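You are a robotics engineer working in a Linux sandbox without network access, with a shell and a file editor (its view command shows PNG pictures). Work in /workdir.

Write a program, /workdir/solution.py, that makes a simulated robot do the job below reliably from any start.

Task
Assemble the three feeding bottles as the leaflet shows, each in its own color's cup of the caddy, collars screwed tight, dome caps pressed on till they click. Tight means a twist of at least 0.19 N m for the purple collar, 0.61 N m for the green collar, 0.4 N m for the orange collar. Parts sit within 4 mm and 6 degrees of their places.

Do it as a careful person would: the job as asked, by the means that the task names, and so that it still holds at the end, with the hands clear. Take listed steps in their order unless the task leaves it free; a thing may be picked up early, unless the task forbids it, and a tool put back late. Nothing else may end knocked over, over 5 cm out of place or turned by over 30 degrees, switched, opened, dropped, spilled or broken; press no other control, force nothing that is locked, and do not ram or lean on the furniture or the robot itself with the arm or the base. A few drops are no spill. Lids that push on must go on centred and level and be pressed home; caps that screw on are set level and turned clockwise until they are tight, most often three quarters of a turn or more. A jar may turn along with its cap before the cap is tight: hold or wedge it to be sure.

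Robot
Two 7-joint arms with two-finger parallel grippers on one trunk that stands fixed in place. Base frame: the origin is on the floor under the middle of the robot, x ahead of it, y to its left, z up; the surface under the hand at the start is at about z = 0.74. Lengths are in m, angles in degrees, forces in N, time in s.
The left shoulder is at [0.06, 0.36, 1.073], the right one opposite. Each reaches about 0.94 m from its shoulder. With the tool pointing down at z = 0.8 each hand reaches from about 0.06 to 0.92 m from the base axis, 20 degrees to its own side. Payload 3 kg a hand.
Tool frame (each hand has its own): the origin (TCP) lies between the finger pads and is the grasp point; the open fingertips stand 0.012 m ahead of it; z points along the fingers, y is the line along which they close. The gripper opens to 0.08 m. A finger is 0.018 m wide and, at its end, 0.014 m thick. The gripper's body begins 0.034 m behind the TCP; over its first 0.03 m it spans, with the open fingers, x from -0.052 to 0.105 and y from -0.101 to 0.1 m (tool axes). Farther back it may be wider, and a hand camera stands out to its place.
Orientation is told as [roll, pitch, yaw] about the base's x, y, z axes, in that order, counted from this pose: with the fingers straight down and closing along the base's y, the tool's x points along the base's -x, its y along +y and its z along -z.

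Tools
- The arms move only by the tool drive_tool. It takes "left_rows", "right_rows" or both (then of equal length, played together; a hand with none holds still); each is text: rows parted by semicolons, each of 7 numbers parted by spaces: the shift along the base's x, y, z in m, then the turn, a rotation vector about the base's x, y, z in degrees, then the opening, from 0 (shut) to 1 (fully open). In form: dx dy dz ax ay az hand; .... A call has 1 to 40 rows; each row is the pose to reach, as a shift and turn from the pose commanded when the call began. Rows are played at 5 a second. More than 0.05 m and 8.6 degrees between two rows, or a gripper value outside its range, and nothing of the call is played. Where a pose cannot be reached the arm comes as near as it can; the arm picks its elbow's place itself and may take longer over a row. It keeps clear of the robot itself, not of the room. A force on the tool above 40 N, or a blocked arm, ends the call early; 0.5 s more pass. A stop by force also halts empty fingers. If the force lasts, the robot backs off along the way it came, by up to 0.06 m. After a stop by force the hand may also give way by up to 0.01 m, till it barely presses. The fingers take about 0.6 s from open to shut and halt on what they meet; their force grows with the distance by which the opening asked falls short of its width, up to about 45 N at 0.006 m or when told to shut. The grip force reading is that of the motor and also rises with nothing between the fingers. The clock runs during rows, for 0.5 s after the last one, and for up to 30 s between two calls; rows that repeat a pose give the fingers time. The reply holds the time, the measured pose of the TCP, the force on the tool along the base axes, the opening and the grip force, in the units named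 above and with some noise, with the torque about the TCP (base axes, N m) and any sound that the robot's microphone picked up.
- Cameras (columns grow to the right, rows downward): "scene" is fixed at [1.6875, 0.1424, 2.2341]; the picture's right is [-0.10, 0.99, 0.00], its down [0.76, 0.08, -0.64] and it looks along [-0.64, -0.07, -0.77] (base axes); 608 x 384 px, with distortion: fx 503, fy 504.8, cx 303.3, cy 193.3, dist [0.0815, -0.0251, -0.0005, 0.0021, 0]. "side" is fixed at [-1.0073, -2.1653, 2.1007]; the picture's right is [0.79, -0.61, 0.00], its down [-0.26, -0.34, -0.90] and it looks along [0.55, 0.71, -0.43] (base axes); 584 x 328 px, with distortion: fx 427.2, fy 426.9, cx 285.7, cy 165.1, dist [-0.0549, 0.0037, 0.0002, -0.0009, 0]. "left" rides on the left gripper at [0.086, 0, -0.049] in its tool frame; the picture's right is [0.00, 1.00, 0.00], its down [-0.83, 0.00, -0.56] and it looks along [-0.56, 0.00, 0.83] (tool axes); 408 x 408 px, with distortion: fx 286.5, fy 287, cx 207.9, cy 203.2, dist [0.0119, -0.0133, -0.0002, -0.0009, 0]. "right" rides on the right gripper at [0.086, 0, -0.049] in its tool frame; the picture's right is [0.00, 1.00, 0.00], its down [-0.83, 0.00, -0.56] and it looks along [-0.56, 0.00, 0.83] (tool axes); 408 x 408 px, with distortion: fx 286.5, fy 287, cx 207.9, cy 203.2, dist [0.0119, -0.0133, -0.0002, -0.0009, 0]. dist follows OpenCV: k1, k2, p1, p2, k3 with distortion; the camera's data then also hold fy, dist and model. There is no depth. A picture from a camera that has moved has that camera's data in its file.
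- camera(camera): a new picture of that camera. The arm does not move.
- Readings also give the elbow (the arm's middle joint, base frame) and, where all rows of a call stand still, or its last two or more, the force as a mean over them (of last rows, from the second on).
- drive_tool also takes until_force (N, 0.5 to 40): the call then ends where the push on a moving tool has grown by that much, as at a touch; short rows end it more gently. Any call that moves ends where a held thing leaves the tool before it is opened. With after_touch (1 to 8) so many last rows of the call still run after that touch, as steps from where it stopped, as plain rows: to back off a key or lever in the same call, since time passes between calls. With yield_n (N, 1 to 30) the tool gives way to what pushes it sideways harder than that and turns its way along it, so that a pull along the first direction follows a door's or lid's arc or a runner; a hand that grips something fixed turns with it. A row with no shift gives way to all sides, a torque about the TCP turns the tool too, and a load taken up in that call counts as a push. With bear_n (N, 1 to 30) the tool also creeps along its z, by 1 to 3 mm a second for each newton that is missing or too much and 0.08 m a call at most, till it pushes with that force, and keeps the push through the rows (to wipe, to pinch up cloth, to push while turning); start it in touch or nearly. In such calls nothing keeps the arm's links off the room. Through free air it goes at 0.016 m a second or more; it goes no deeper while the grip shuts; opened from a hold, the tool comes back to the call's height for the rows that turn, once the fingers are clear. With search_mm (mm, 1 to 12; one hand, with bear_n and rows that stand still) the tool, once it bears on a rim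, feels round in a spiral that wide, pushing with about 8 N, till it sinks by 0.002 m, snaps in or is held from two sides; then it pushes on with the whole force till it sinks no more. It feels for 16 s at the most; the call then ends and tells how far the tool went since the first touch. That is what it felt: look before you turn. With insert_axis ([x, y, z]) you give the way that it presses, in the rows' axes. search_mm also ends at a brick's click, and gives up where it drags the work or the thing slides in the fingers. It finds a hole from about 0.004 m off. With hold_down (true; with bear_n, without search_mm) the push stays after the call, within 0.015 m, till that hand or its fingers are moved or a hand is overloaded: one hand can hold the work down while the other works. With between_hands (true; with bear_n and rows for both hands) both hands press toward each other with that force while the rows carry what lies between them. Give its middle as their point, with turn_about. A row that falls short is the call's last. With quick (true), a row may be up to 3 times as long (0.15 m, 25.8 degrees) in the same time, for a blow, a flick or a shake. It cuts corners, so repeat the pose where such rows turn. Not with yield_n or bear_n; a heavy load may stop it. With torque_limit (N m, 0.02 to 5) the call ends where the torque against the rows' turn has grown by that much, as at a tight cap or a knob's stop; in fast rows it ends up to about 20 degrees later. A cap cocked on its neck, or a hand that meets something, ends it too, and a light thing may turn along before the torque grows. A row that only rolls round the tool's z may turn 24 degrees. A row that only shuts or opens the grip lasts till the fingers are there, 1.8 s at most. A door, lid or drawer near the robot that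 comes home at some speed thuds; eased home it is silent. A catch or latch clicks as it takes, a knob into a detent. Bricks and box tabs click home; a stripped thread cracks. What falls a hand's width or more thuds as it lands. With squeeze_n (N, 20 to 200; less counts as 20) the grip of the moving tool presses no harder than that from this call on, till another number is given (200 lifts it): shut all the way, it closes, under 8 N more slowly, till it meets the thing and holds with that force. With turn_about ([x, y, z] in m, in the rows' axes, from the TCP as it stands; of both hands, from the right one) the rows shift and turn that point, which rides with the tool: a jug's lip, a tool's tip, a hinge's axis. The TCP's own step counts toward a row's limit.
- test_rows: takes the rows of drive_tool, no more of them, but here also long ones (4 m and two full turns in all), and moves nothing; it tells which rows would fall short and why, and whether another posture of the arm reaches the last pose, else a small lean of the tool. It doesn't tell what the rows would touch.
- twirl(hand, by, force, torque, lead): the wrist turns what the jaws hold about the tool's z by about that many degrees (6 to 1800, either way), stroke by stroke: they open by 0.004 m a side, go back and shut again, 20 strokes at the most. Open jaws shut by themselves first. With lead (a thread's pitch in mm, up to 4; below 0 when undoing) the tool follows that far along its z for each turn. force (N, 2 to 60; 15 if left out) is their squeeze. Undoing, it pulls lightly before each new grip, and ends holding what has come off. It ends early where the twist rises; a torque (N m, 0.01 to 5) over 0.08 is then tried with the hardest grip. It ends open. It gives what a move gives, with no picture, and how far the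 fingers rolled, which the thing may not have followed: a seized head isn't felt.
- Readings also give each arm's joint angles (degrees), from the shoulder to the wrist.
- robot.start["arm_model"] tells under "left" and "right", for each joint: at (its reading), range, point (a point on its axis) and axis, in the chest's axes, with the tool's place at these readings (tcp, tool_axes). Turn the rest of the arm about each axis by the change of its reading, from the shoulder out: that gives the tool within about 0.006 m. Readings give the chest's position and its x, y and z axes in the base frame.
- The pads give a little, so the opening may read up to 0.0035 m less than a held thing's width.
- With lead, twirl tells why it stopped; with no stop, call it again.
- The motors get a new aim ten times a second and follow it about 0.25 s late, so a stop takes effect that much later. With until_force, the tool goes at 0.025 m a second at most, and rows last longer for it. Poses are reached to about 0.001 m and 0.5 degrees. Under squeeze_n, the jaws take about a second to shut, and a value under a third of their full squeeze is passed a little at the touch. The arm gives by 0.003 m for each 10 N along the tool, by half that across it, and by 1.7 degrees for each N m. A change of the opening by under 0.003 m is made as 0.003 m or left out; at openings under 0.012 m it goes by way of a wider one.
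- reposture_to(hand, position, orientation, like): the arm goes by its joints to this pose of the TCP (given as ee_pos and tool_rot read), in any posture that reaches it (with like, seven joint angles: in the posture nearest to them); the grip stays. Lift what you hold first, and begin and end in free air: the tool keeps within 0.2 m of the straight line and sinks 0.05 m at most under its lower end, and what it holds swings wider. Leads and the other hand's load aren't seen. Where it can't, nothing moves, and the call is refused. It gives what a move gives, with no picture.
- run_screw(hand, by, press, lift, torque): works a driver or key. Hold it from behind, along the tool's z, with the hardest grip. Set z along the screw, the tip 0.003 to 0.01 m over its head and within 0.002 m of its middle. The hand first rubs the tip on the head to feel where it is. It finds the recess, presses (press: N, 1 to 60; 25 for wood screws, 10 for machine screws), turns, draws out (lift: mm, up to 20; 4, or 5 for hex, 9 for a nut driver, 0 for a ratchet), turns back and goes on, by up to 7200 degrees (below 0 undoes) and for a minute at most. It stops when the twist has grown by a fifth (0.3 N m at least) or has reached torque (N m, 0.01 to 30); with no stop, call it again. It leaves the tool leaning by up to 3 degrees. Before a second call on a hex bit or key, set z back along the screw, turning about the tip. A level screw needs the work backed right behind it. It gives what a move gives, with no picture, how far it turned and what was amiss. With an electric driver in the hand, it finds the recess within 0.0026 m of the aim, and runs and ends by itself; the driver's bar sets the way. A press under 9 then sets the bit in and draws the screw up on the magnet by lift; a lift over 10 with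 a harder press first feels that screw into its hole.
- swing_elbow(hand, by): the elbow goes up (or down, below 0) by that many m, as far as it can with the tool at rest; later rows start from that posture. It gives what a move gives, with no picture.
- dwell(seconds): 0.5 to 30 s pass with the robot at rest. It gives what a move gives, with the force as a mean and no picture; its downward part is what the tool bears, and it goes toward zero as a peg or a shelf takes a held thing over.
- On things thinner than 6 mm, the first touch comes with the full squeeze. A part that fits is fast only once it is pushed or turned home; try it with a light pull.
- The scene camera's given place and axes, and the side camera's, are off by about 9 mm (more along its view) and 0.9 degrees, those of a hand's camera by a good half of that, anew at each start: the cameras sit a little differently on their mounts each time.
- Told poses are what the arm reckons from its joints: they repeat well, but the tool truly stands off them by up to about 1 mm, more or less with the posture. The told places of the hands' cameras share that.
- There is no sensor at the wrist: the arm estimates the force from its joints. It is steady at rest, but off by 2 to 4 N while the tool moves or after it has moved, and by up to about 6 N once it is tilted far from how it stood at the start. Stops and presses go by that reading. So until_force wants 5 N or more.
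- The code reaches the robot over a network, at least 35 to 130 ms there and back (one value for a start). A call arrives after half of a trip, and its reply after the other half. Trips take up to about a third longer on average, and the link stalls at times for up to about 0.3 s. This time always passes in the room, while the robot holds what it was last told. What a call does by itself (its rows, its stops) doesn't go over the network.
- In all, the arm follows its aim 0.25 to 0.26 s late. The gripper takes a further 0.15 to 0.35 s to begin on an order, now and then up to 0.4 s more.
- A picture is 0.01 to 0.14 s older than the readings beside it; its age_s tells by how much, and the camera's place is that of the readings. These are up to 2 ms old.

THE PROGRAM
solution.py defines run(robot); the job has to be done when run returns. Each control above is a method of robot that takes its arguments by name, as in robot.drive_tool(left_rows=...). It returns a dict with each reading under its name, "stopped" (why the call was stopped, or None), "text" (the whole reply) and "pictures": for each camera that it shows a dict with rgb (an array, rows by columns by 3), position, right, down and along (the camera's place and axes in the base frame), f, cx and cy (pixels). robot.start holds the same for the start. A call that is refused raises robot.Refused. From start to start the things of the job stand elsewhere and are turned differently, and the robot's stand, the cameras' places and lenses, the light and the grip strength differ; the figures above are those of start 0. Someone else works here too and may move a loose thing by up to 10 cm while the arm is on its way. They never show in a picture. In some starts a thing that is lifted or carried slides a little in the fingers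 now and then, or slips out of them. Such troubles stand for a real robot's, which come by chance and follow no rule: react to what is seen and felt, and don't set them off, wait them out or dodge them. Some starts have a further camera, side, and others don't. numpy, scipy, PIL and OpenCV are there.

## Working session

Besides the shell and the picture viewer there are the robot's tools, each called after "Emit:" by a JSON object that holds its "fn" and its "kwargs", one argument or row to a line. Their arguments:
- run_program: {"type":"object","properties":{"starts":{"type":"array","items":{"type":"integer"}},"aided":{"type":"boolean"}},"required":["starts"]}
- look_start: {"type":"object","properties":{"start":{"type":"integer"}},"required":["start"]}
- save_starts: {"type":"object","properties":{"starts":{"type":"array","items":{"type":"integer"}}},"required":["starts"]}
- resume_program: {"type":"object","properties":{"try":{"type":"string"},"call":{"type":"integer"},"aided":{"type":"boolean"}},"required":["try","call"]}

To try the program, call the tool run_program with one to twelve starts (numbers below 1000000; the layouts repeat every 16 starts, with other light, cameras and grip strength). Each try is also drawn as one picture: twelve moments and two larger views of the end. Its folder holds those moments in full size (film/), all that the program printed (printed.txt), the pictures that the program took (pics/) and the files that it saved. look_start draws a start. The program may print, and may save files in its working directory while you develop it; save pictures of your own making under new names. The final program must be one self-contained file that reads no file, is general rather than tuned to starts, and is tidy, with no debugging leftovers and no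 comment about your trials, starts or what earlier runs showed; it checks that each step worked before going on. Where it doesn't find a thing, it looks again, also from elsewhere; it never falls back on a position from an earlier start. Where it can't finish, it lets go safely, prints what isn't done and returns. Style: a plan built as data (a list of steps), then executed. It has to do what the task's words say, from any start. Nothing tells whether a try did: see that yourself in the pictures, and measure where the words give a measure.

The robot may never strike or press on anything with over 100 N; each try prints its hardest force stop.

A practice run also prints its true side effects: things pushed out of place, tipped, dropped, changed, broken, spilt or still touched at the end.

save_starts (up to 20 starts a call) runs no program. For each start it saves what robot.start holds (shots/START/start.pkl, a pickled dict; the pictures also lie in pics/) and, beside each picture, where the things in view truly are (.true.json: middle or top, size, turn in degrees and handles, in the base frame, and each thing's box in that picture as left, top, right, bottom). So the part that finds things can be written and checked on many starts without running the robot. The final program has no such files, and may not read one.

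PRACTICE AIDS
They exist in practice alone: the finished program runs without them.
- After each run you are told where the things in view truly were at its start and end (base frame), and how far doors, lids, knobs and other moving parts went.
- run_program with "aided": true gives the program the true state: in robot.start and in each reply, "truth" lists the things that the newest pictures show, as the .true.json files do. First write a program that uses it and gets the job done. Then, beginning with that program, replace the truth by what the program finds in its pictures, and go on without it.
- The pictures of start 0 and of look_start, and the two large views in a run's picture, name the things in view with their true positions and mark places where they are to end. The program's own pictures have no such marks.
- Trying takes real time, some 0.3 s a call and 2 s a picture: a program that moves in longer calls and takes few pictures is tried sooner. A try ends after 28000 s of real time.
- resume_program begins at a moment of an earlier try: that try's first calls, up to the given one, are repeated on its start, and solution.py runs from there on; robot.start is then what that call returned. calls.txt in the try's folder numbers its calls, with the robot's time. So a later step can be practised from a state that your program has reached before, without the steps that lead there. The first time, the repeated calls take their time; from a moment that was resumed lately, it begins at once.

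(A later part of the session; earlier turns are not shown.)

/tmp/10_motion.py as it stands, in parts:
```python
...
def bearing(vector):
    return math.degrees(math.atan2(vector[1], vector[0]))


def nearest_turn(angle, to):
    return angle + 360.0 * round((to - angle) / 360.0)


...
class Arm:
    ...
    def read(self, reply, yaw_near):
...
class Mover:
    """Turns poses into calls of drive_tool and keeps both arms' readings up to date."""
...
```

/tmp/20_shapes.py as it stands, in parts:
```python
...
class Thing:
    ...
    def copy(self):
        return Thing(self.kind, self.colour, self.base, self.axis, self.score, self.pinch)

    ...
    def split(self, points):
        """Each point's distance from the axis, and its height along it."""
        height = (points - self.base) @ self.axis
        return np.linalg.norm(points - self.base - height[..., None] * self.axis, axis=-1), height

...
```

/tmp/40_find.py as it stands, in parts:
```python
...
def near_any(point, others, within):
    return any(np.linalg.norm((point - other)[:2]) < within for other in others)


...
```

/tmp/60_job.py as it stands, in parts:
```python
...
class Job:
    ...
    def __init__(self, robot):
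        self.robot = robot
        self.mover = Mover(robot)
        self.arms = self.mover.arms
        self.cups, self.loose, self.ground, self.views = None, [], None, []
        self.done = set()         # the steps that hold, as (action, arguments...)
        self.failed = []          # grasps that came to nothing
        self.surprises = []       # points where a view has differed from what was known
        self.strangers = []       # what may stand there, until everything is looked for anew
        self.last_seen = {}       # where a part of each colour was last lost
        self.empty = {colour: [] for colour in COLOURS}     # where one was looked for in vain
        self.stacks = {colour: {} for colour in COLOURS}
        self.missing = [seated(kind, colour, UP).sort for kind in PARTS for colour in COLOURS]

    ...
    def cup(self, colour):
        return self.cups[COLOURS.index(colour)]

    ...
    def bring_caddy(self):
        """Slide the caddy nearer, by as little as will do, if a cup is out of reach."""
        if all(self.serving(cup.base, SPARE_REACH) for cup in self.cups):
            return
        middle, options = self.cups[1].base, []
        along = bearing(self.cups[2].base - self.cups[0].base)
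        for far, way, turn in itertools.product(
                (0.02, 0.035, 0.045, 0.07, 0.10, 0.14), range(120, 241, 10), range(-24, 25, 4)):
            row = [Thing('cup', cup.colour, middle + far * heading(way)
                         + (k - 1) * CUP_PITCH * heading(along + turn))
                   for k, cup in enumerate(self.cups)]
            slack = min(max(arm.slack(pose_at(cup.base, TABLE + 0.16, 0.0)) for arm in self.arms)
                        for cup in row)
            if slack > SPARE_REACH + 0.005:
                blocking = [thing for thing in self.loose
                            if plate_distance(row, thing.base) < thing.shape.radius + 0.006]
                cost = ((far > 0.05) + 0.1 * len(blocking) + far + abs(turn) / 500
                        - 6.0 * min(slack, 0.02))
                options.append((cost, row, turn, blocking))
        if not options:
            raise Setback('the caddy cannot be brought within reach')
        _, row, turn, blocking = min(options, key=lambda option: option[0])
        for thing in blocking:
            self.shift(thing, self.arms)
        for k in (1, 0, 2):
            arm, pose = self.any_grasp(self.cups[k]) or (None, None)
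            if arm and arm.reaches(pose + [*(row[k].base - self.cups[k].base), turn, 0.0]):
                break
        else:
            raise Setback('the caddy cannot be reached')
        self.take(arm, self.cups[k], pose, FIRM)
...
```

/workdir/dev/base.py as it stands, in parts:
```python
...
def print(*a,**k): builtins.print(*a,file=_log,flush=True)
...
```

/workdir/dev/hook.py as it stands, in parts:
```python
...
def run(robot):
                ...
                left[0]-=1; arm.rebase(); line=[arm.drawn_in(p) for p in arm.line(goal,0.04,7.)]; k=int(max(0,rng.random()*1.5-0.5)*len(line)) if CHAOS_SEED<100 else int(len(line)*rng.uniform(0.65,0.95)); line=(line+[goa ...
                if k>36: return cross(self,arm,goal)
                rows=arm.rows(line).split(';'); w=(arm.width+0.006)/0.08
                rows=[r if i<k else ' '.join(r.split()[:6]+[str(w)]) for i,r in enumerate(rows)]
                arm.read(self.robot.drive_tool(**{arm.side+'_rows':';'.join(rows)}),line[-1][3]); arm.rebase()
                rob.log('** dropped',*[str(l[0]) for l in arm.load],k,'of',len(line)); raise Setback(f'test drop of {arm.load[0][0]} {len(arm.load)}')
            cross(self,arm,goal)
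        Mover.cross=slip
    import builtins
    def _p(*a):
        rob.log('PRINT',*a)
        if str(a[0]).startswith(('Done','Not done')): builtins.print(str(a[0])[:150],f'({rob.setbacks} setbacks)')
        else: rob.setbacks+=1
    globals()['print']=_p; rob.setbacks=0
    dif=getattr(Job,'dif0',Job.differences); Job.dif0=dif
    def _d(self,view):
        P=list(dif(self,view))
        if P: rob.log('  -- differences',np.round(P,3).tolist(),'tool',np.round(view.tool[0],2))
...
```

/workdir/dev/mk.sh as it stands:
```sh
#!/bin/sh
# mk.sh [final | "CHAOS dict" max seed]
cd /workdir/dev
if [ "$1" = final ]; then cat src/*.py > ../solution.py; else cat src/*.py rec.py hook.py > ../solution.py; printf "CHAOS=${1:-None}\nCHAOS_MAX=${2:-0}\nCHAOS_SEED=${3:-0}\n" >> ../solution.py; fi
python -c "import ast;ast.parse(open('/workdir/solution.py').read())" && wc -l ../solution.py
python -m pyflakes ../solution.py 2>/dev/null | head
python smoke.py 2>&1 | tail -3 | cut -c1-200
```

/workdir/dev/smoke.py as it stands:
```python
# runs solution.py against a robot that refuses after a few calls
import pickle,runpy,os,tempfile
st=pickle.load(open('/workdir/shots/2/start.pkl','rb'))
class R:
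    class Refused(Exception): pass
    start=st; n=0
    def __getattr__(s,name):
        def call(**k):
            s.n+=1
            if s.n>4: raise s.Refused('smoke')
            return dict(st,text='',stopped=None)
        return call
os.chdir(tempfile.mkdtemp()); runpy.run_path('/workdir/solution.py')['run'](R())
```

View /workdir/v/a.png

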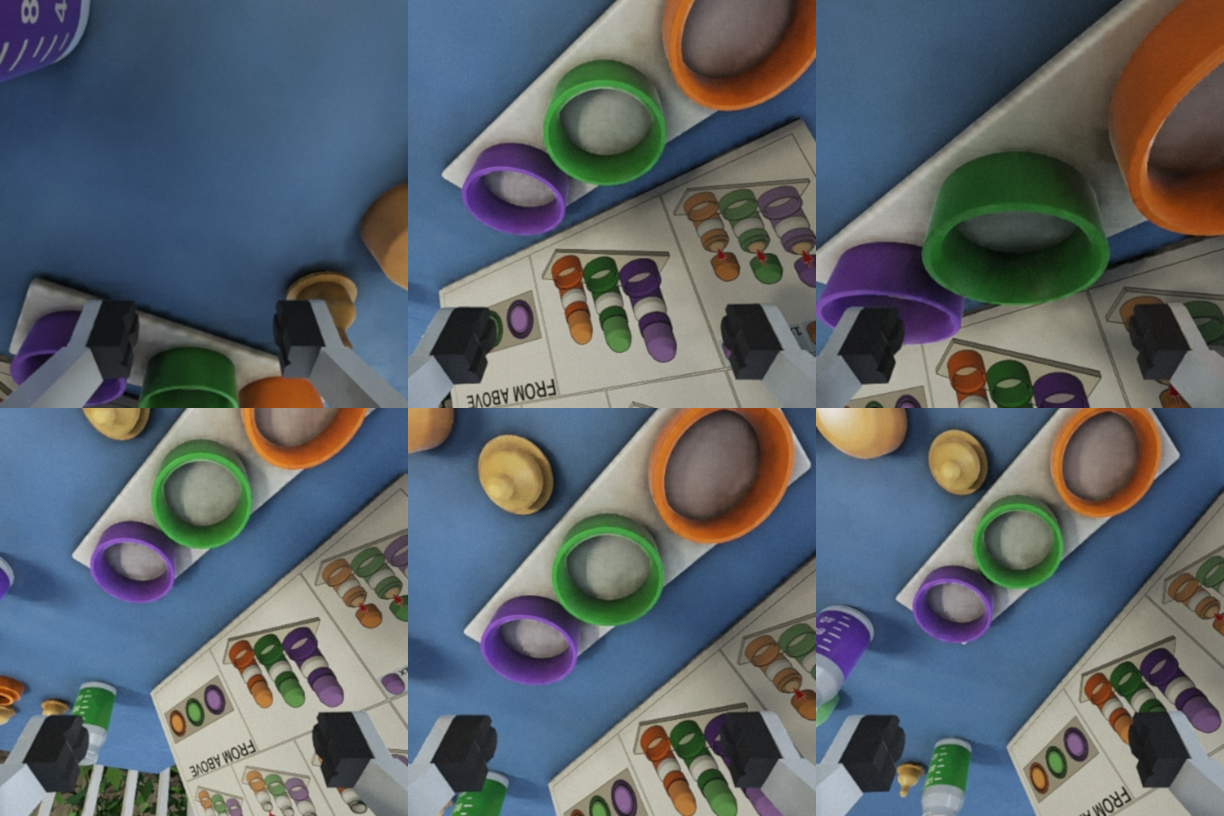

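```bash
cd /workdir; cat > /tmp/e.py <<'E'
p='/workdir/dev/src/60_job.py'
s=open(p).read()
a="""        middle, options = self.cups[1].base, []
        along = bearing(self.cups[2].base - self.cups[0].base)
"""
b="""        if not near_any(self.cups[1].base, self.home[1:2], 0.06):
            self.home = [cup.base.copy() for cup in self.cups]
        middle, along, options = self.home[1], bearing(self.home[2] - self.home[0]), []
"""
assert a in s; s=s.replace(a,b)
a="""                options.append((cost, row, turn, blocking))
"""
b="""                options.append((cost, row, along + turn, blocking))
"""
assert a in s; s=s.replace(a,b)
a="""        _, row, turn, blocking = min(options, key=lambda option: option[0])
"""
b="""        _, row, along, blocking = min(options, key=lambda option: option[0])
        turn = nearest_turn(along - bearing(self.cups[2].base - self.cups[0].base), 0.0)
"""
assert a in s; s=s.replace(a,b)
a="""        self.done = set()         # the steps"""
b="""        self.home = []            # where the cups stood before the caddy was slid
        self.done = set()         # the steps"""
assert a in s; s=s.replace(a,b)
open(p,'w').write(s)
E
python /tmp/e.py; diff dev/src/60_job.py dev/src_045/60_job.py; for s in 301 310 307; do echo == $s; cat runs/045_start$s/printed.txt; done
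```

```text
37d36
<         self.home = []            # where the cups stood before the caddy was slid
981,983c980,981
<         if not near_any(self.cups[1].base, self.home[1:2], 0.06):
<             self.home = [cup.base.copy() for cup in self.cups]
<         middle, along, options = self.home[1], bearing(self.home[2] - self.home[0]), []
---
>         middle, options = self.cups[1].base, []
>         along = bearing(self.cups[2].base - self.cups[0].base)
996c994
<                 options.append((cost, row, along + turn, blocking))
---
>                 options.append((cost, row, turn, blocking))
999,1000c997
<         _, row, along, blocking = min(options, key=lambda option: option[0])
<         turn = nearest_turn(along - bearing(self.cups[2].base - self.cups[0].base), 0.0)
---
>         _, row, turn, blocking = min(options, key=lambda option: option[0])
== 301
green dome clicked on: the fingers do not hold the green dome
Done.
== 310
orange collar tight: the orange collar is not tight
Done.
== 307
bottle on the purple cup: stopped in row 3 (left hand): the held thing left the tool; the commanded pose is now the measured one
bottle on the purple cup: stopped in row 8 (left hand): the held thing left the tool; the commanded pose is now the measured one
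purple dome clicked on: something on the table has been moved
green dome clicked on: the green dome has not clicked
Done.
```

```bash
cd /workdir; cat dev/src/20_shapes.py dev/src/30_view.py
```

```text
# --------------------------------------------------------------------------- the parts

@dataclass(frozen=True)
class Kind:
    """A round part. Heights count from its base; the profile is (radius, height) pairs."""
    profile: tuple
    sleeve: tuple = None      # the heights between which a clear part is coloured
    grip: float = 0.0         # where the fingers take it
    seat: float = 0.0         # its base above the table, once assembled
    give: float = 0.0         # the share of its width that it loses in a grip
    leans: tuple = ()         # how it may lie after a fall

    @property
    def height(self):
        return self.profile[-1][1]

    @property
    def radius(self):
        return max(radius for radius, _ in self.profile)

    @property
    def middle(self):
        """The height of the middle of what is coloured."""
        return sum(self.sleeve) / 2 if self.sleeve else self.height / 2

    def width_at(self, height):
        """The width that fingers meet at this height."""
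        radii, heights = np.array(self.profile).T
        return 2 * np.max(np.interp(height + np.linspace(-0.011, 0.011, 12), heights, radii))


BODY, SLEEVE = ((0.028, 0.0), (0.028, 0.079), (0.0215, 0.090)), (0.0125, 0.0675)
KINDS = {
    'cup': Kind(((0.035, 0.0), (0.035, 0.0263)), grip=0.020, seat=0.009),
    'bottle': Kind((*BODY, (0.0215, 0.106)), SLEEVE, grip=0.102, seat=0.009, leans=(90,)),
    'nipple': Kind(((0.0162, 0.0), (0.0162, 0.006), (0.0216, 0.0061), (0.0216, 0.0086),
                    (0.0151, 0.0087), (0.0154, 0.018), (0.0133, 0.024), (0.007, 0.029),
                    (0.0053, 0.033), (0.0057, 0.042), (0.0025, 0.0453)),
                   grip=0.0225, seat=0.109, give=0.15, leans=(115,)),
    'collar': Kind(((0.0268, 0.0), (0.027, 0.0164), (0.0212, 0.0165), (0.0212, 0.0238)),
                   grip=0.020, seat=0.1037, leans=(90, 128, 180)),
    'dome': Kind(((0.025, 0.0), (0.025, 0.0257), (0.0205, 0.036), (0.0175, 0.0395), (0.012, 0.041)),
                 grip=0.025, seat=0.1207, give=0.05, leans=(90, 133, 180)),
    'assembly': Kind((*BODY, (0.0215, 0.0946), (0.027, 0.0947), (0.027, 0.111), (0.0212, 0.1111),
                      (0.0212, 0.1185), (0.007, 0.129), (0.0057, 0.1453)),
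                     SLEEVE, grip=0.1155, seat=0.009, leans=(90,)),
}
CUP_PITCH = 0.085
PARTS = ('bottle', 'nipple', 'collar', 'dome')


@dataclass(eq=False)
class Thing:
    kind: str
    colour: str
    base: np.ndarray
    axis: np.ndarray = field(default_factory=lambda: UP)
    score: float = 0.0        # how well its outline last fitted, from 0 to 1
    pinch: np.ndarray = None  # the line along which fingers squeeze it

    def __str__(self):
        return 'nipple' if self.kind == 'nipple' else f'{self.colour} {self.kind}'

    @property
    def sort(self):
        return self.kind, self.colour

    @property
    def shape(self):
        return KINDS[self.kind]

    @property
    def middle(self):
        return self.at(self.shape.middle)

    @property
    def lean(self):
        return math.degrees(math.acos(np.clip(self.axis[2], -1.0, 1.0)))

    @property
    def fallen(self):
        return self.lean > 12.0

    @property
    def bounds(self):
        """The z of its lowest and of its highest point."""
        radii, heights = np.array(self.shape.profile).T
        middles = self.base[2] + heights * self.axis[2]
        spread = radii * np.linalg.norm(self.axis[:2])
        return np.min(middles - spread), np.max(middles + spread)

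    def has(self, colour):
        return colour == self.colour or (self.kind, colour) == ('assembly', 'orange')

    def at(self, height):
        return self.base + height * self.axis

    def copy(self):
        return Thing(self.kind, self.colour, self.base, self.axis, self.score, self.pinch)

    def take_place_of(self, other):
        self.base, self.axis, self.score = other.base, other.axis, other.score

    def split(self, points):
        """Each point's distance from the axis, and its height along it."""
        height = (points - self.base) @ self.axis
        return np.linalg.norm(points - self.base - height[..., None] * self.axis, axis=-1), height

    def contains(self, points, margin=0.0):
        out, height = self.split(points)
        radii, heights = np.array(self.shape.profile).T
        return ((out < np.interp(height, heights, radii) + margin)
                & (height > -margin) & (height < heights[-1] + margin))

    def distance(self, points):
        """How far each point is from the thing, taken as a pile of discs."""
        out, height = (value[..., None] for value in self.split(points))
        radii, heights = np.array(self.shape.profile).T
        beside = out - np.maximum(radii[:-1], radii[1:])
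        beyond = np.maximum(heights[:-1] - height, height - heights[1:])
        outside = np.hypot(np.maximum(beside, 0.0), np.maximum(beyond, 0.0))
        return np.min(outside + np.minimum(np.maximum(beside, beyond), 0.0), axis=-1)

    def outline(self, eye):
        """Points where the colour ends as seen from eye, with tangents and outward ways."""
        shape, axis = self.shape, self.axis
        profile = np.array([(shape.radius, z) for z in shape.sleeve] if shape.sleeve
                           else shape.profile)
        out, height = self.split(eye)
        near = eye - self.at(height) + 1e-9 * np.cross(axis, [0.3, 0.5, 0.8])
        near /= np.linalg.norm(near)
        across = np.cross(axis, near)
        runs = np.diff(profile, axis=0)
        lengths = np.linalg.norm(runs, axis=1)
        faces = np.vstack([[0, -1], runs[:, ::-1] * [1, -1] / lengths[:, None], [0, 1]])
        angles = np.linspace(-np.pi, np.pi, 72, endpoint=False)
        ring = np.outer(np.cos(angles), near) + np.outer(np.sin(angles), across)
        found = []
        for k, (r, z) in enumerate(profile):
            below, above = (face[0] * (out * np.cos(angles) - r) + face[1] * (height - z) > 0
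                            for face in faces[k:k + 2])
            keep, way = below != above, faces[k] + faces[k + 1]
            if shape.sleeve:
                keep, way = (below, (0, 1)) if k else (above, (0, -1))
            spokes = ring[keep][::max(1, round(0.02 / r))]
            found.append((self.at(z) + r * spokes, np.cross(axis, spokes),
                          way[0] * spokes + way[1] * axis))
        for (r, z), run, length, face in zip(profile, runs, lengths, faces[1:]):
            lift = r * face[0] - face[1] * (height - z)
            if abs(lift) >= abs(out * face[0]):
                continue
            cos, count = lift / (out * face[0]), max(1, round(length / 0.0025))
            for sin in math.sqrt(1 - cos * cos) * np.array([1, -1]):
                spoke = cos * near + sin * across
                way = run[0] * spoke + run[1] * axis
                found.append((self.at(z) + r * spoke + np.outer(np.arange(0.5, count) / count, way),
                              np.tile(way / length, (count, 1)),
                              np.tile(face[0] * spoke + face[1] * axis, (count, 1))))
        points, tangents, ways = (np.vstack(column) for column in zip(*found))
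        if not shape.sleeve:
            rays = unit(points - eye)
            beside = points + 0.0015 * unit(ways - np.sum(ways * rays, 1)[:, None] * rays)
            along = beside[:, None] + np.linspace(-0.04, 0.04, 41)[:, None] * rays[:, None]
            keep = ~self.contains(along).any(axis=1)
            points, tangents, ways = points[keep], tangents[keep], ways[keep]
        if self.pinch is not None:
            squash = np.eye(3) - shape.give * np.outer(self.pinch, self.pinch)
            points, tangents = self.base + (points - self.base) @ squash, tangents @ squash
        return points, tangents, ways


def layer(kind):
    """How many parts stand in the cup before one of this kind goes on."""
    return 0 if KINDS[kind].sleeve else PARTS.index(kind)


def on_table(point, height=0.0):
    return np.array([*point[:2], TABLE + height])


def seated(kind, colour, point):
    """A part as it sits in the end over this point."""
    return Thing(kind, 'orange' if kind == 'nipple' else colour, on_table(point, KINDS[kind].seat))


def posed(kind, colour, point, leans, resting=True):
    """The part with its middle at a point, or on the table below it, leaning every way."""
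    for lean in leans:
        count = max(1, round(13 * math.sin(math.radians(lean))))
        for way in np.arange(count) * 360.0 / count:
            thing = Thing(kind, colour, np.zeros(3), tool_axes(way, lean) @ -UP)
            thing.base = point - thing.middle
            if resting:
                thing.base[2] += TABLE + thing.shape.seat * (kind == 'cup') - thing.bounds[0]
            yield thing


def unit(vectors):
    return vectors / np.maximum(np.linalg.norm(vectors, axis=-1, keepdims=True), 1e-12)


def crosswise(axis):
    first = unit(np.cross(axis, UP) + [1e-6, 0.0, 0.0])
    return np.array([first, np.cross(axis, first)])

# ------------------------------------------------------------------------ the pictures

HUES = {'purple': (272.0, 42.0), 'green': (132.0, 52.0), 'orange': (30.0, 38.0)}
TABLE_HUE, TABLE_RGB = (213.0, 16.0), np.array([0.30, 0.42, 0.57], np.float32)


def ramp(values, low, high):
    return np.clip((values - low) / (high - low), 0.0, 1.0)


def hue_match(hsv, hue, spread):
    return ramp(np.abs((hsv[..., 0] - hue + 180.0) % 360.0 - 180.0), spread + 6.0, spread - 6.0)


def sample(image, pixels):
    return map_coordinates(image, [pixels[..., 1], pixels[..., 0]], order=1, mode='nearest')


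class View:
    """A picture of a hand camera, with maps of how much each pixel has of each colour."""

    def __init__(self, picture, arm):
        self.arm, self.tool = arm, (arm.pos, arm.axes, arm.width)
        self.told_eye = np.array(picture['position'], float)
        self.told_axes = np.array([picture[key] for key in ('right', 'down', 'along')], float)
        self.focal = np.array([picture['f'], picture.get('fy', picture['f'])], float)
        self.centre = np.array([picture['cx'], picture['cy']], float)
        self.lens = np.array(picture.get('dist', np.zeros(5)), float)
        rgb = cv2.GaussianBlur(np.asarray(picture['rgb'], np.float32) / 255, (0, 0), 0.7)
        self.size = np.array(rgb.shape[1::-1])
        hsv = cv2.cvtColor(rgb, cv2.COLOR_RGB2HSV)
        blue = (hue_match(hsv, *TABLE_HUE) > 0.5) & (hsv[..., 1] > 0.25) & (hsv[..., 2] > 0.15)
        if blue.mean() > 0.1:
            gains = TABLE_RGB / np.median(rgb[blue], axis=0)
            rgb = rgb * np.sqrt(gains / gains.mean())
            hsv = cv2.cvtColor(rgb, cv2.COLOR_RGB2HSV)
        self.rgb, self.saturation = rgb, hsv[..., 1]
        vivid = ramp(hsv[..., 1], 0.10, 0.32) * ramp(hsv[..., 1] * hsv[..., 2], 0.015, 0.05)
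        self.tint = {colour: vivid * hue_match(hsv, *HUES[colour]) for colour in COLOURS}
        self.tint['orange'] *= ramp(hsv[..., 1], 0.10, 0.45)
        self.table = vivid * hue_match(hsv, *TABLE_HUE)
        self.remount()

    def remount(self):
        """Apply what is known of how the camera really sits on its hand."""
        self.eye, self.axes = self.mounted(self.arm.mount)
        self.fingers = self.finger_mask()

    def mounted(self, mount):
        return (self.told_eye + mount[:3] @ self.told_axes,
                Rotation.from_rotvec(mount[3:]).as_matrix() @ self.told_axes)

    def finger_mask(self):
        pos, axes, width = self.tool
        mask = np.zeros(self.size[::-1], np.uint8)
        for side in (-1, 1):
            corners = [(x, side * (width / 2 + y), z) for x in (-0.011, 0.011)
                       for y, z in ((-0.001, 0.013), (0.016, 0.013), (-0.001, -0.007),
                                    (0.010, -0.034), (0.032, -0.034))]
            pixels = self.project(pos + np.array(corners) @ axes.T)
            cv2.fillConvexPoly(mask, cv2.convexHull(pixels.astype(np.int32)), 1)
        return mask

    def project(self, points):
        local = (points - self.eye) @ self.axes.T
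        flat = np.clip(local[..., :2] / np.maximum(local[..., 2:], 1e-4), -1.2, 1.2)
        x, y = flat[..., 0], flat[..., 1]
        k1, k2, p1, p2, k3 = self.lens
        r2 = x * x + y * y
        scale = 1 + r2 * (k1 + r2 * (k2 + r2 * k3))
        bent = np.stack([x * scale + 2 * p1 * x * y + p2 * (r2 + 2 * x * x),
                         y * scale + 2 * p2 * x * y + p1 * (r2 + 2 * y * y)], axis=-1)
        return bent * self.focal + self.centre

    def on_level(self, pixel, z):
        """The point at height z that a pixel shows."""
        flat = cv2.undistortPoints(((pixel - self.centre) / self.focal).reshape(1, 1, 2),
                                   np.eye(3), self.lens)
        ray = np.append(flat.ravel(), 1.0) @ self.axes
        return self.eye + ray * (z - self.eye[2]) / min(ray[2], -0.05)

    def shows(self, pixels, border=4):
        inside = np.all((pixels >= border) & (pixels < self.size - border), axis=-1)
        return inside & (sample(self.fingers, pixels) == 0)

    def cover(self, things):
        """A mask of the pixels that the things take up, with a margin."""
        mask = np.zeros(self.size[::-1], np.uint8)
        for thing in things:
            spokes = compass(18)[:, :2] @ crosswise(thing.axis)
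            points = np.vstack([thing.at(z) + (r + 0.004) * spokes for r, z in thing.shape.profile])
            pixels = self.project(points).astype(np.int32)
            cv2.fillConvexPoly(mask, cv2.convexHull(pixels), 1)
        return cv2.dilate(mask, np.ones((5, 5), np.uint8))

    def edges(self, thing, others=()):
        """The open part of a thing's outline: points, their pixels, outward pixel normals."""
        points, tangents, ways = thing.outline(self.eye)
        pixels = self.project(points)
        keep = self.shows(pixels)
        reach = np.linalg.norm(points - self.eye, axis=1)[:, None]
        rays = (points - self.eye) / reach
        silhouette = (ways @ thing.axis < 0.5)[:, None] if thing.shape.sleeve else True
        toward = unit(thing.middle - self.eye)
        for other in others:
            way = other.at(other.shape.height / 2) - self.eye
            if other is not thing and np.linalg.norm(np.cross(way, toward)) < 0.13:
                depths = (rays @ way)[:, None] + np.linspace(-0.06, 0.06, 31)
                hits = other.contains(self.eye + depths[..., None] * rays[:, None], 0.001)
                blends = silhouette & (other.colour == thing.colour and not other.shape.sleeve)
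                keep &= ~(hits & (blends | (depths < reach - 0.003))).any(axis=1)
        points, tangents, ways, pixels = points[keep], tangents[keep], ways[keep], pixels[keep]
        normals = unit(self.project(points + 1e-4 * tangents) - pixels)[:, ::-1] * [1, -1]
        outward = np.sum((self.project(points + 1e-4 * ways) - pixels) * normals, axis=1)
        return points, pixels, normals * np.where(outward < 0, -1.0, 1.0)[:, None]

    def step(self, colour, pixels, normals, depths=(2.2,)):
        """How much more of the colour lies just inside the pixels than just outside."""
        tint = self.tint[colour]
        inside = np.max([sample(tint, pixels - depth * normals) for depth in depths], axis=0)
        return inside - sample(tint, pixels + 2.2 * normals)

    def offsets(self, colour, pixels, normals):
        """How far out along each normal the sharpest change lies, and how much that counts."""
        places = np.arange(-4.0, 4.01, 0.5)
        line = pixels[:, None] + places[:, None] * normals[:, None]
        shades = np.sqrt(np.stack([sample(self.rgb[..., k], line) for k in range(3)], axis=-1))
        change = shades[:, 2:] - shades[:, :-2]
        change = np.linalg.norm(change - 0.7 * change.mean(axis=-1, keepdims=True), axis=-1)
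        peak, rows = change[:, 1:-1].argmax(axis=1) + 1, np.arange(len(pixels))
        before, top, after = (change[rows, peak + k] for k in (-1, 0, 1))
        shift = np.clip((before - after) / np.minimum(2 * (before - 2 * top + after), -1e-9), -1, 1)
        offsets = places[peak + 1] + 0.5 * shift
        steps = self.step(colour, pixels + offsets[:, None] * normals, normals)
        return offsets, ramp(steps, 0.1, 0.5) * (top >= np.maximum(before, after))


@dataclass
class Freedom:
    """A way in which a fit may move a thing: along a direction, or round it at a pivot."""
    direction: np.ndarray
    span: float
    pivot: np.ndarray = None

    def speed(self, points):
        if self.pivot is None:
            return np.broadcast_to(self.direction, points.shape)
        return np.cross(self.direction, points - self.pivot) * math.radians(1.0)

    def apply(self, thing, amount):
        if self.pivot is None:
            thing.base = thing.base + amount * self.direction
        else:
            turn = Rotation.from_rotvec(amount * self.direction, degrees=True).as_matrix()
            thing.base = self.pivot + turn @ (thing.base - self.pivot)
            thing.axis = turn @ thing.axis


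def sliding(span):
    return [Freedom(direction, span) for direction in np.eye(3)[:2]]


def shifting(thing, span):
    """The ways in which a thing on the table may be elsewhere than it is thought to be."""
    return sliding(span) + [Freedom(UP, 15.0, thing.middle)] * (10.0 < thing.lean < 170.0)


def fit(things, views, freedoms, others=(), rounds=3, riders=()):
    """Move things as one body till their outlines match the views. Returns the match."""
    def outlines():
        found = []
        for thing, view in itertools.product(things, views):
            points, pixels, normals = view.edges(thing, others)
            if len(points) >= 8:
                speeds = np.stack([view.project(points + 1e-3 * way.span * way.speed(points))
                                   for way in freedoms], axis=-1)
                found.append((thing, view, pixels, normals, 1e3 * (speeds - pixels[..., None])))
        return found

    def shift(shares):
        for thing, (way, share) in itertools.product({*things, *riders}, zip(freedoms, shares)):
            way.apply(thing, share * way.span)

    found = outlines()
    if found:
        reach = np.max([np.linalg.norm(speeds, axis=1).mean(axis=0) for *_, speeds in found], 0)
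        most = int(6000 ** (1 / len(freedoms)) // 2)
        counts = np.minimum(np.ceil(reach / 2.0), most).astype(int)
        grid = np.stack(np.meshgrid(*(np.arange(-n, n + 1) / max(n, 1) for n in counts)), -1)
        grid = grid.reshape(-1, len(freedoms))
        match = np.zeros(len(grid))
        for thing, view, pixels, normals, speeds in found:
            moved = pixels[::2] + np.einsum('nik,gk->gni', speeds[::2], grid)
            match += view.step(thing.colour, moved, normals[::2]).sum(axis=1)
        shift(grid[np.argmax(match * (1 - 0.03 * np.sum(grid ** 2, axis=1)))])
        found = outlines()
    for _ in range(rounds):
        if not found:
            break
        slopes = np.vstack([np.einsum('ni,nik->nk', normals, speeds)
                            for *_, normals, speeds in found])
        offsets, trust = np.hstack([view.offsets(thing.colour, pixels, normals)
                                    for thing, view, pixels, normals, _ in found])
        shares, damping = np.zeros(len(freedoms)), 4 * np.eye(len(freedoms))
        for _ in range(4):
            weighted = slopes.T * trust / (1 + (offsets - slopes @ shares) ** 2)
            shares = np.linalg.solve(weighted @ slopes + damping, weighted @ offsets)
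        shift(shares)
        found = outlines()
    steps = [view.step(thing.colour, pixels, normals, (2.2, 5.0) if thing.shape.sleeve else (2.2,))
             for thing, view, pixels, normals, _ in found]
    score = float(np.sum(np.hstack(steps + [[]]))) / max(sum(map(len, steps)), 25 * len(views[:3]))
    for thing in things:
        thing.score = score
    return score
```

```bash
cd /workdir; python - <<'E'
import re
for s in (310,301):
    L=[l.split() for l in open(f'/workdir/runs/045_start{s}/calls.txt')]
    # runs of drive_tool between cameras
    out=[];k=0;t0=0
    for n,t,_,name in L:
        if name=='camera':
            if k>=14: out.append(f'{n}:{k}calls@{t}')
            k=0
        else: k+=1
    print(s,len(L),out)
E
```

```text
310 667 ['284:32calls@446.5', '348:15calls@539.1', '365:16calls@563.5', '408:16calls@626.3', '461:15calls@708.1', '520:33calls@796.0', '573:18calls@878.8']
301 672 ['269:16calls@439.3', '284:14calls@461.6', '324:14calls@521.2', '373:15calls@597.0', '388:14calls@617.9', '431:30calls@684.2', '483:14calls@764.2', '500:16calls@789.7', '538:14calls@846.0', '640:14calls@1012.8', '670:14calls@1061.2']
```

```bash
cd /workdir; python - <<'E'
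p='/workdir/dev/hook.py'
s=open(p).read()
if "'lag'" not in s:
    s=s.replace("    import builtins\n","""    if CHAOS and 'lag' in CHAOS:
        mv=getattr(Mover,'move0',Mover.move); Mover.move0=mv; once=[1]
        def lag(self,arm,goal,**o):
            if o.get('step')==0.005 and once:
                once.pop(); goal=goal.copy(); goal[3]=arm.pose[3]+CHAOS['lag']*(goal[3]-arm.pose[3])
            return mv(self,arm,goal,**o)
        Mover.move=lag
    import builtins
""",1)
    open(p,'w').write(s)
E
dev/mk.sh "dict(stop=2,lag=0.6)" 0 0
```

```text
2271 ../solution.py
Not done: everything. (2 setbacks)
```

Emit:
{"fn": "run_program", "kwargs": {
  "starts": [2,18,34],
  "aided": true
}}

```text
start 2: the program ran to its end; ended at 299 s after 170 calls; force stops 0; side effects: none; picture: runs/047_start2/film.png
truly, at the start (base frame, m): bottle caddy middle [0.853, 0.124, 0.758], turned 93.0 degrees; purple feeding bottle middle [0.673, -0.052, 0.793], turned 84.0 degrees; bottle nipple middle [0.801, -0.319, 0.762], turned 15.0 degrees; green feeding bottle middle [0.846, -0.233, 0.793], turned 133.0 degrees; bottle nipple middle [0.718, 0.056, 0.762], turned -118.0 degrees; orange feeding bottle middle [0.584, 0.135, 0.793], turned -172.0 degrees; bottle nipple middle [0.726, -0.386, 0.762], turned -61.0 degrees; purple collar middle [0.501, 0.006, 0.752], turned 0.0 degrees; purple dome cap middle [0.805, 0.385, 0.76], turned 148.0 degrees; green collar middle [0.675, 0.335, 0.752], turned 29.0 degrees; green dome cap middle [0.651, -0.185, 0.76], turned 160.0 degrees; orange collar middle [0.719, -0.295, 0.752], turned -51.0 degrees; orange dome cap middle [0.668, 0.152, 0.76], turned 96.0 degrees
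truly, at the end (base frame, m): bottle caddy middle [0.81, 0.132, 0.758], turned 75.0 degrees; purple feeding bottle middle [0.673, -0.052, 0.793], turned 84.0 degrees; bottle nipple middle [0.801, -0.319, 0.762], turned 15.0 degrees; green feeding bottle middle [0.846, -0.233, 0.793], turned 133.0 degrees; bottle nipple middle [0.543, 0.337, 0.762], turned -146.0 degrees; orange feeding bottle middle [0.584, 0.135, 0.793], turned -172.0 degrees; bottle nipple middle [0.726, -0.386, 0.762], turned -61.0 degrees; purple collar middle [0.501, 0.006, 0.752], turned 0.0 degrees; purple dome cap middle [0.805, 0.385, 0.76], turned 148.0 degrees; green collar middle [0.675, 0.335, 0.752], turned 29.0 degrees; green dome cap middle [0.651, -0.185, 0.76], turned 160.0 degrees; orange collar middle [0.719, -0.295, 0.752], turned -51.0 degrees; orange dome cap middle [0.668, 0.152, 0.76], turned 96.0 degrees
Done. (2 setbacks)

start 18: the program ran to its end; ended at 185 s after 107 calls; force stops 0; side effects: none; picture: runs/047_start18/film.png
truly, at the start (base frame, m): bottle caddy middle [0.853, 0.124, 0.758], turned 93.0 degrees; purple feeding bottle middle [0.673, -0.052, 0.793], turned 84.0 degrees; bottle nipple middle [0.801, -0.319, 0.762], turned 15.0 degrees; green feeding bottle middle [0.846, -0.233, 0.793], turned 133.0 degrees; bottle nipple middle [0.718, 0.056, 0.762], turned -118.0 degrees; orange feeding bottle middle [0.584, 0.135, 0.793], turned -172.0 degrees; bottle nipple middle [0.726, -0.386, 0.762], turned -61.0 degrees; purple collar middle [0.501, 0.006, 0.752], turned 0.0 degrees; purple dome cap middle [0.805, 0.385, 0.76], turned 148.0 degrees; green collar middle [0.675, 0.335, 0.752], turned 29.0 degrees; green dome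 cap middle [0.651, -0.185, 0.76], turned 160.0 degrees; orange collar middle [0.719, -0.295, 0.752], turned -51.0 degrees; orange dome cap middle [0.668, 0.152, 0.76], turned 96.0 degrees
truly, at the end (base frame, m): bottle caddy middle [0.809, 0.131, 0.758], turned 72.0 degrees; purple feeding bottle middle [0.673, -0.052, 0.793], turned 84.0 degrees; bottle nipple middle [0.801, -0.319, 0.762], turned 15.0 degrees; green feeding bottle middle [0.846, -0.233, 0.793], turned 133.0 degrees; bottle nipple middle [0.519, -0.099, 0.762], turned -121.0 degrees; orange feeding bottle middle [0.584, 0.135, 0.793], turned -172.0 degrees; bottle nipple middle [0.726, -0.386, 0.762], turned -61.0 degrees; purple collar middle [0.501, 0.006, 0.752], turned 0.0 degrees; purple dome cap middle [0.805, 0.385, 0.76], turned 148.0 degrees; green collar middle [0.675, 0.335, 0.752], turned 29.0 degrees; green dome cap middle [0.651, -0.185, 0.76], turned 160.0 degrees; orange collar middle [0.719, -0.295, 0.752], turned -51.0 degrees; orange dome cap middle [0.668, 0.152, 0.76], turned 96.0 degrees
Done. (1 setbacks)

start 34: the program ran to its end; ended at 187 s after 107 calls; force stops 0; side effects: none; picture: runs/047_start34/film.png
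truly, at the start (base frame, m): bottle caddy middle [0.853, 0.124, 0.758], turned 93.0 degrees; purple feeding bottle middle [0.673, -0.052, 0.793], turned 84.0 degrees; bottle nipple middle [0.801, -0.319, 0.762], turned 15.0 degrees; green feeding bottle middle [0.846, -0.233, 0.793], turned 133.0 degrees; bottle nipple middle [0.718, 0.056, 0.762], turned -118.0 degrees; orange feeding bottle middle [0.584, 0.135, 0.793], turned -172.0 degrees; bottle nipple middle [0.726, -0.386, 0.762], turned -61.0 degrees; purple collar middle [0.501, 0.006, 0.752], turned 0.0 degrees; purple dome cap middle [0.805, 0.385, 0.76], turned 148.0 degrees; green collar middle [0.675, 0.335, 0.752], turned 29.0 degrees; green dome cap middle [0.651, -0.185, 0.76], turned 160.0 degrees; orange collar middle [0.719, -0.295, 0.752], turned -51.0 degrees; orange dome cap middle [0.668, 0.152, 0.76], turned 96.0 degrees
truly, at the end (base frame, m): bottle caddy middle [0.81, 0.133, 0.758], turned 74.0 degrees; purple feeding bottle middle [0.673, -0.052, 0.793], turned 84.0 degrees; bottle nipple middle [0.801, -0.319, 0.762], turned 15.0 degrees; green feeding bottle middle [0.846, -0.233, 0.793], turned 133.0 degrees; bottle nipple middle [0.518, -0.1, 0.762], turned -118.0 degrees; orange feeding bottle middle [0.584, 0.135, 0.793], turned -172.0 degrees; bottle nipple middle [0.726, -0.386, 0.762], turned -61.0 degrees; purple collar middle [0.501, 0.006, 0.752], turned 0.0 degrees; purple dome cap middle [0.805, 0.385, 0.76], turned 148.0 degrees; green collar middle [0.675, 0.335, 0.752], turned 29.0 degrees; green dome cap middle [0.651, -0.185, 0.76], turned 160.0 degrees; orange collar middle [0.719, -0.295, 0.752], turned -51.0 degrees; orange dome cap middle [0.668, 0.152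, 0.76], turned 96.0 degrees
Done. (1 setbacks)
```

```bash
cd /workdir; dev/mk.sh final; rm -rf dev/src_048; cp -r dev/src dev/src_048; awk 'length>100' solution.py | wc -l; tail -5 solution.py
```

```text
2163 ../solution.py
looking round: smoke
looking round: smoke
Not done: everything.
0
            any(attempt(job, 'recovering', 'recover') for _ in range(2))
    for arm in job.arms:
        attempt(job, 'clearing the hands', 'free_hand', arm)
    undone = [step.aim for step in plan if step.call not in job.done]
    print('Not done: ' + '; '.join(undone) if undone else 'Done.')
```

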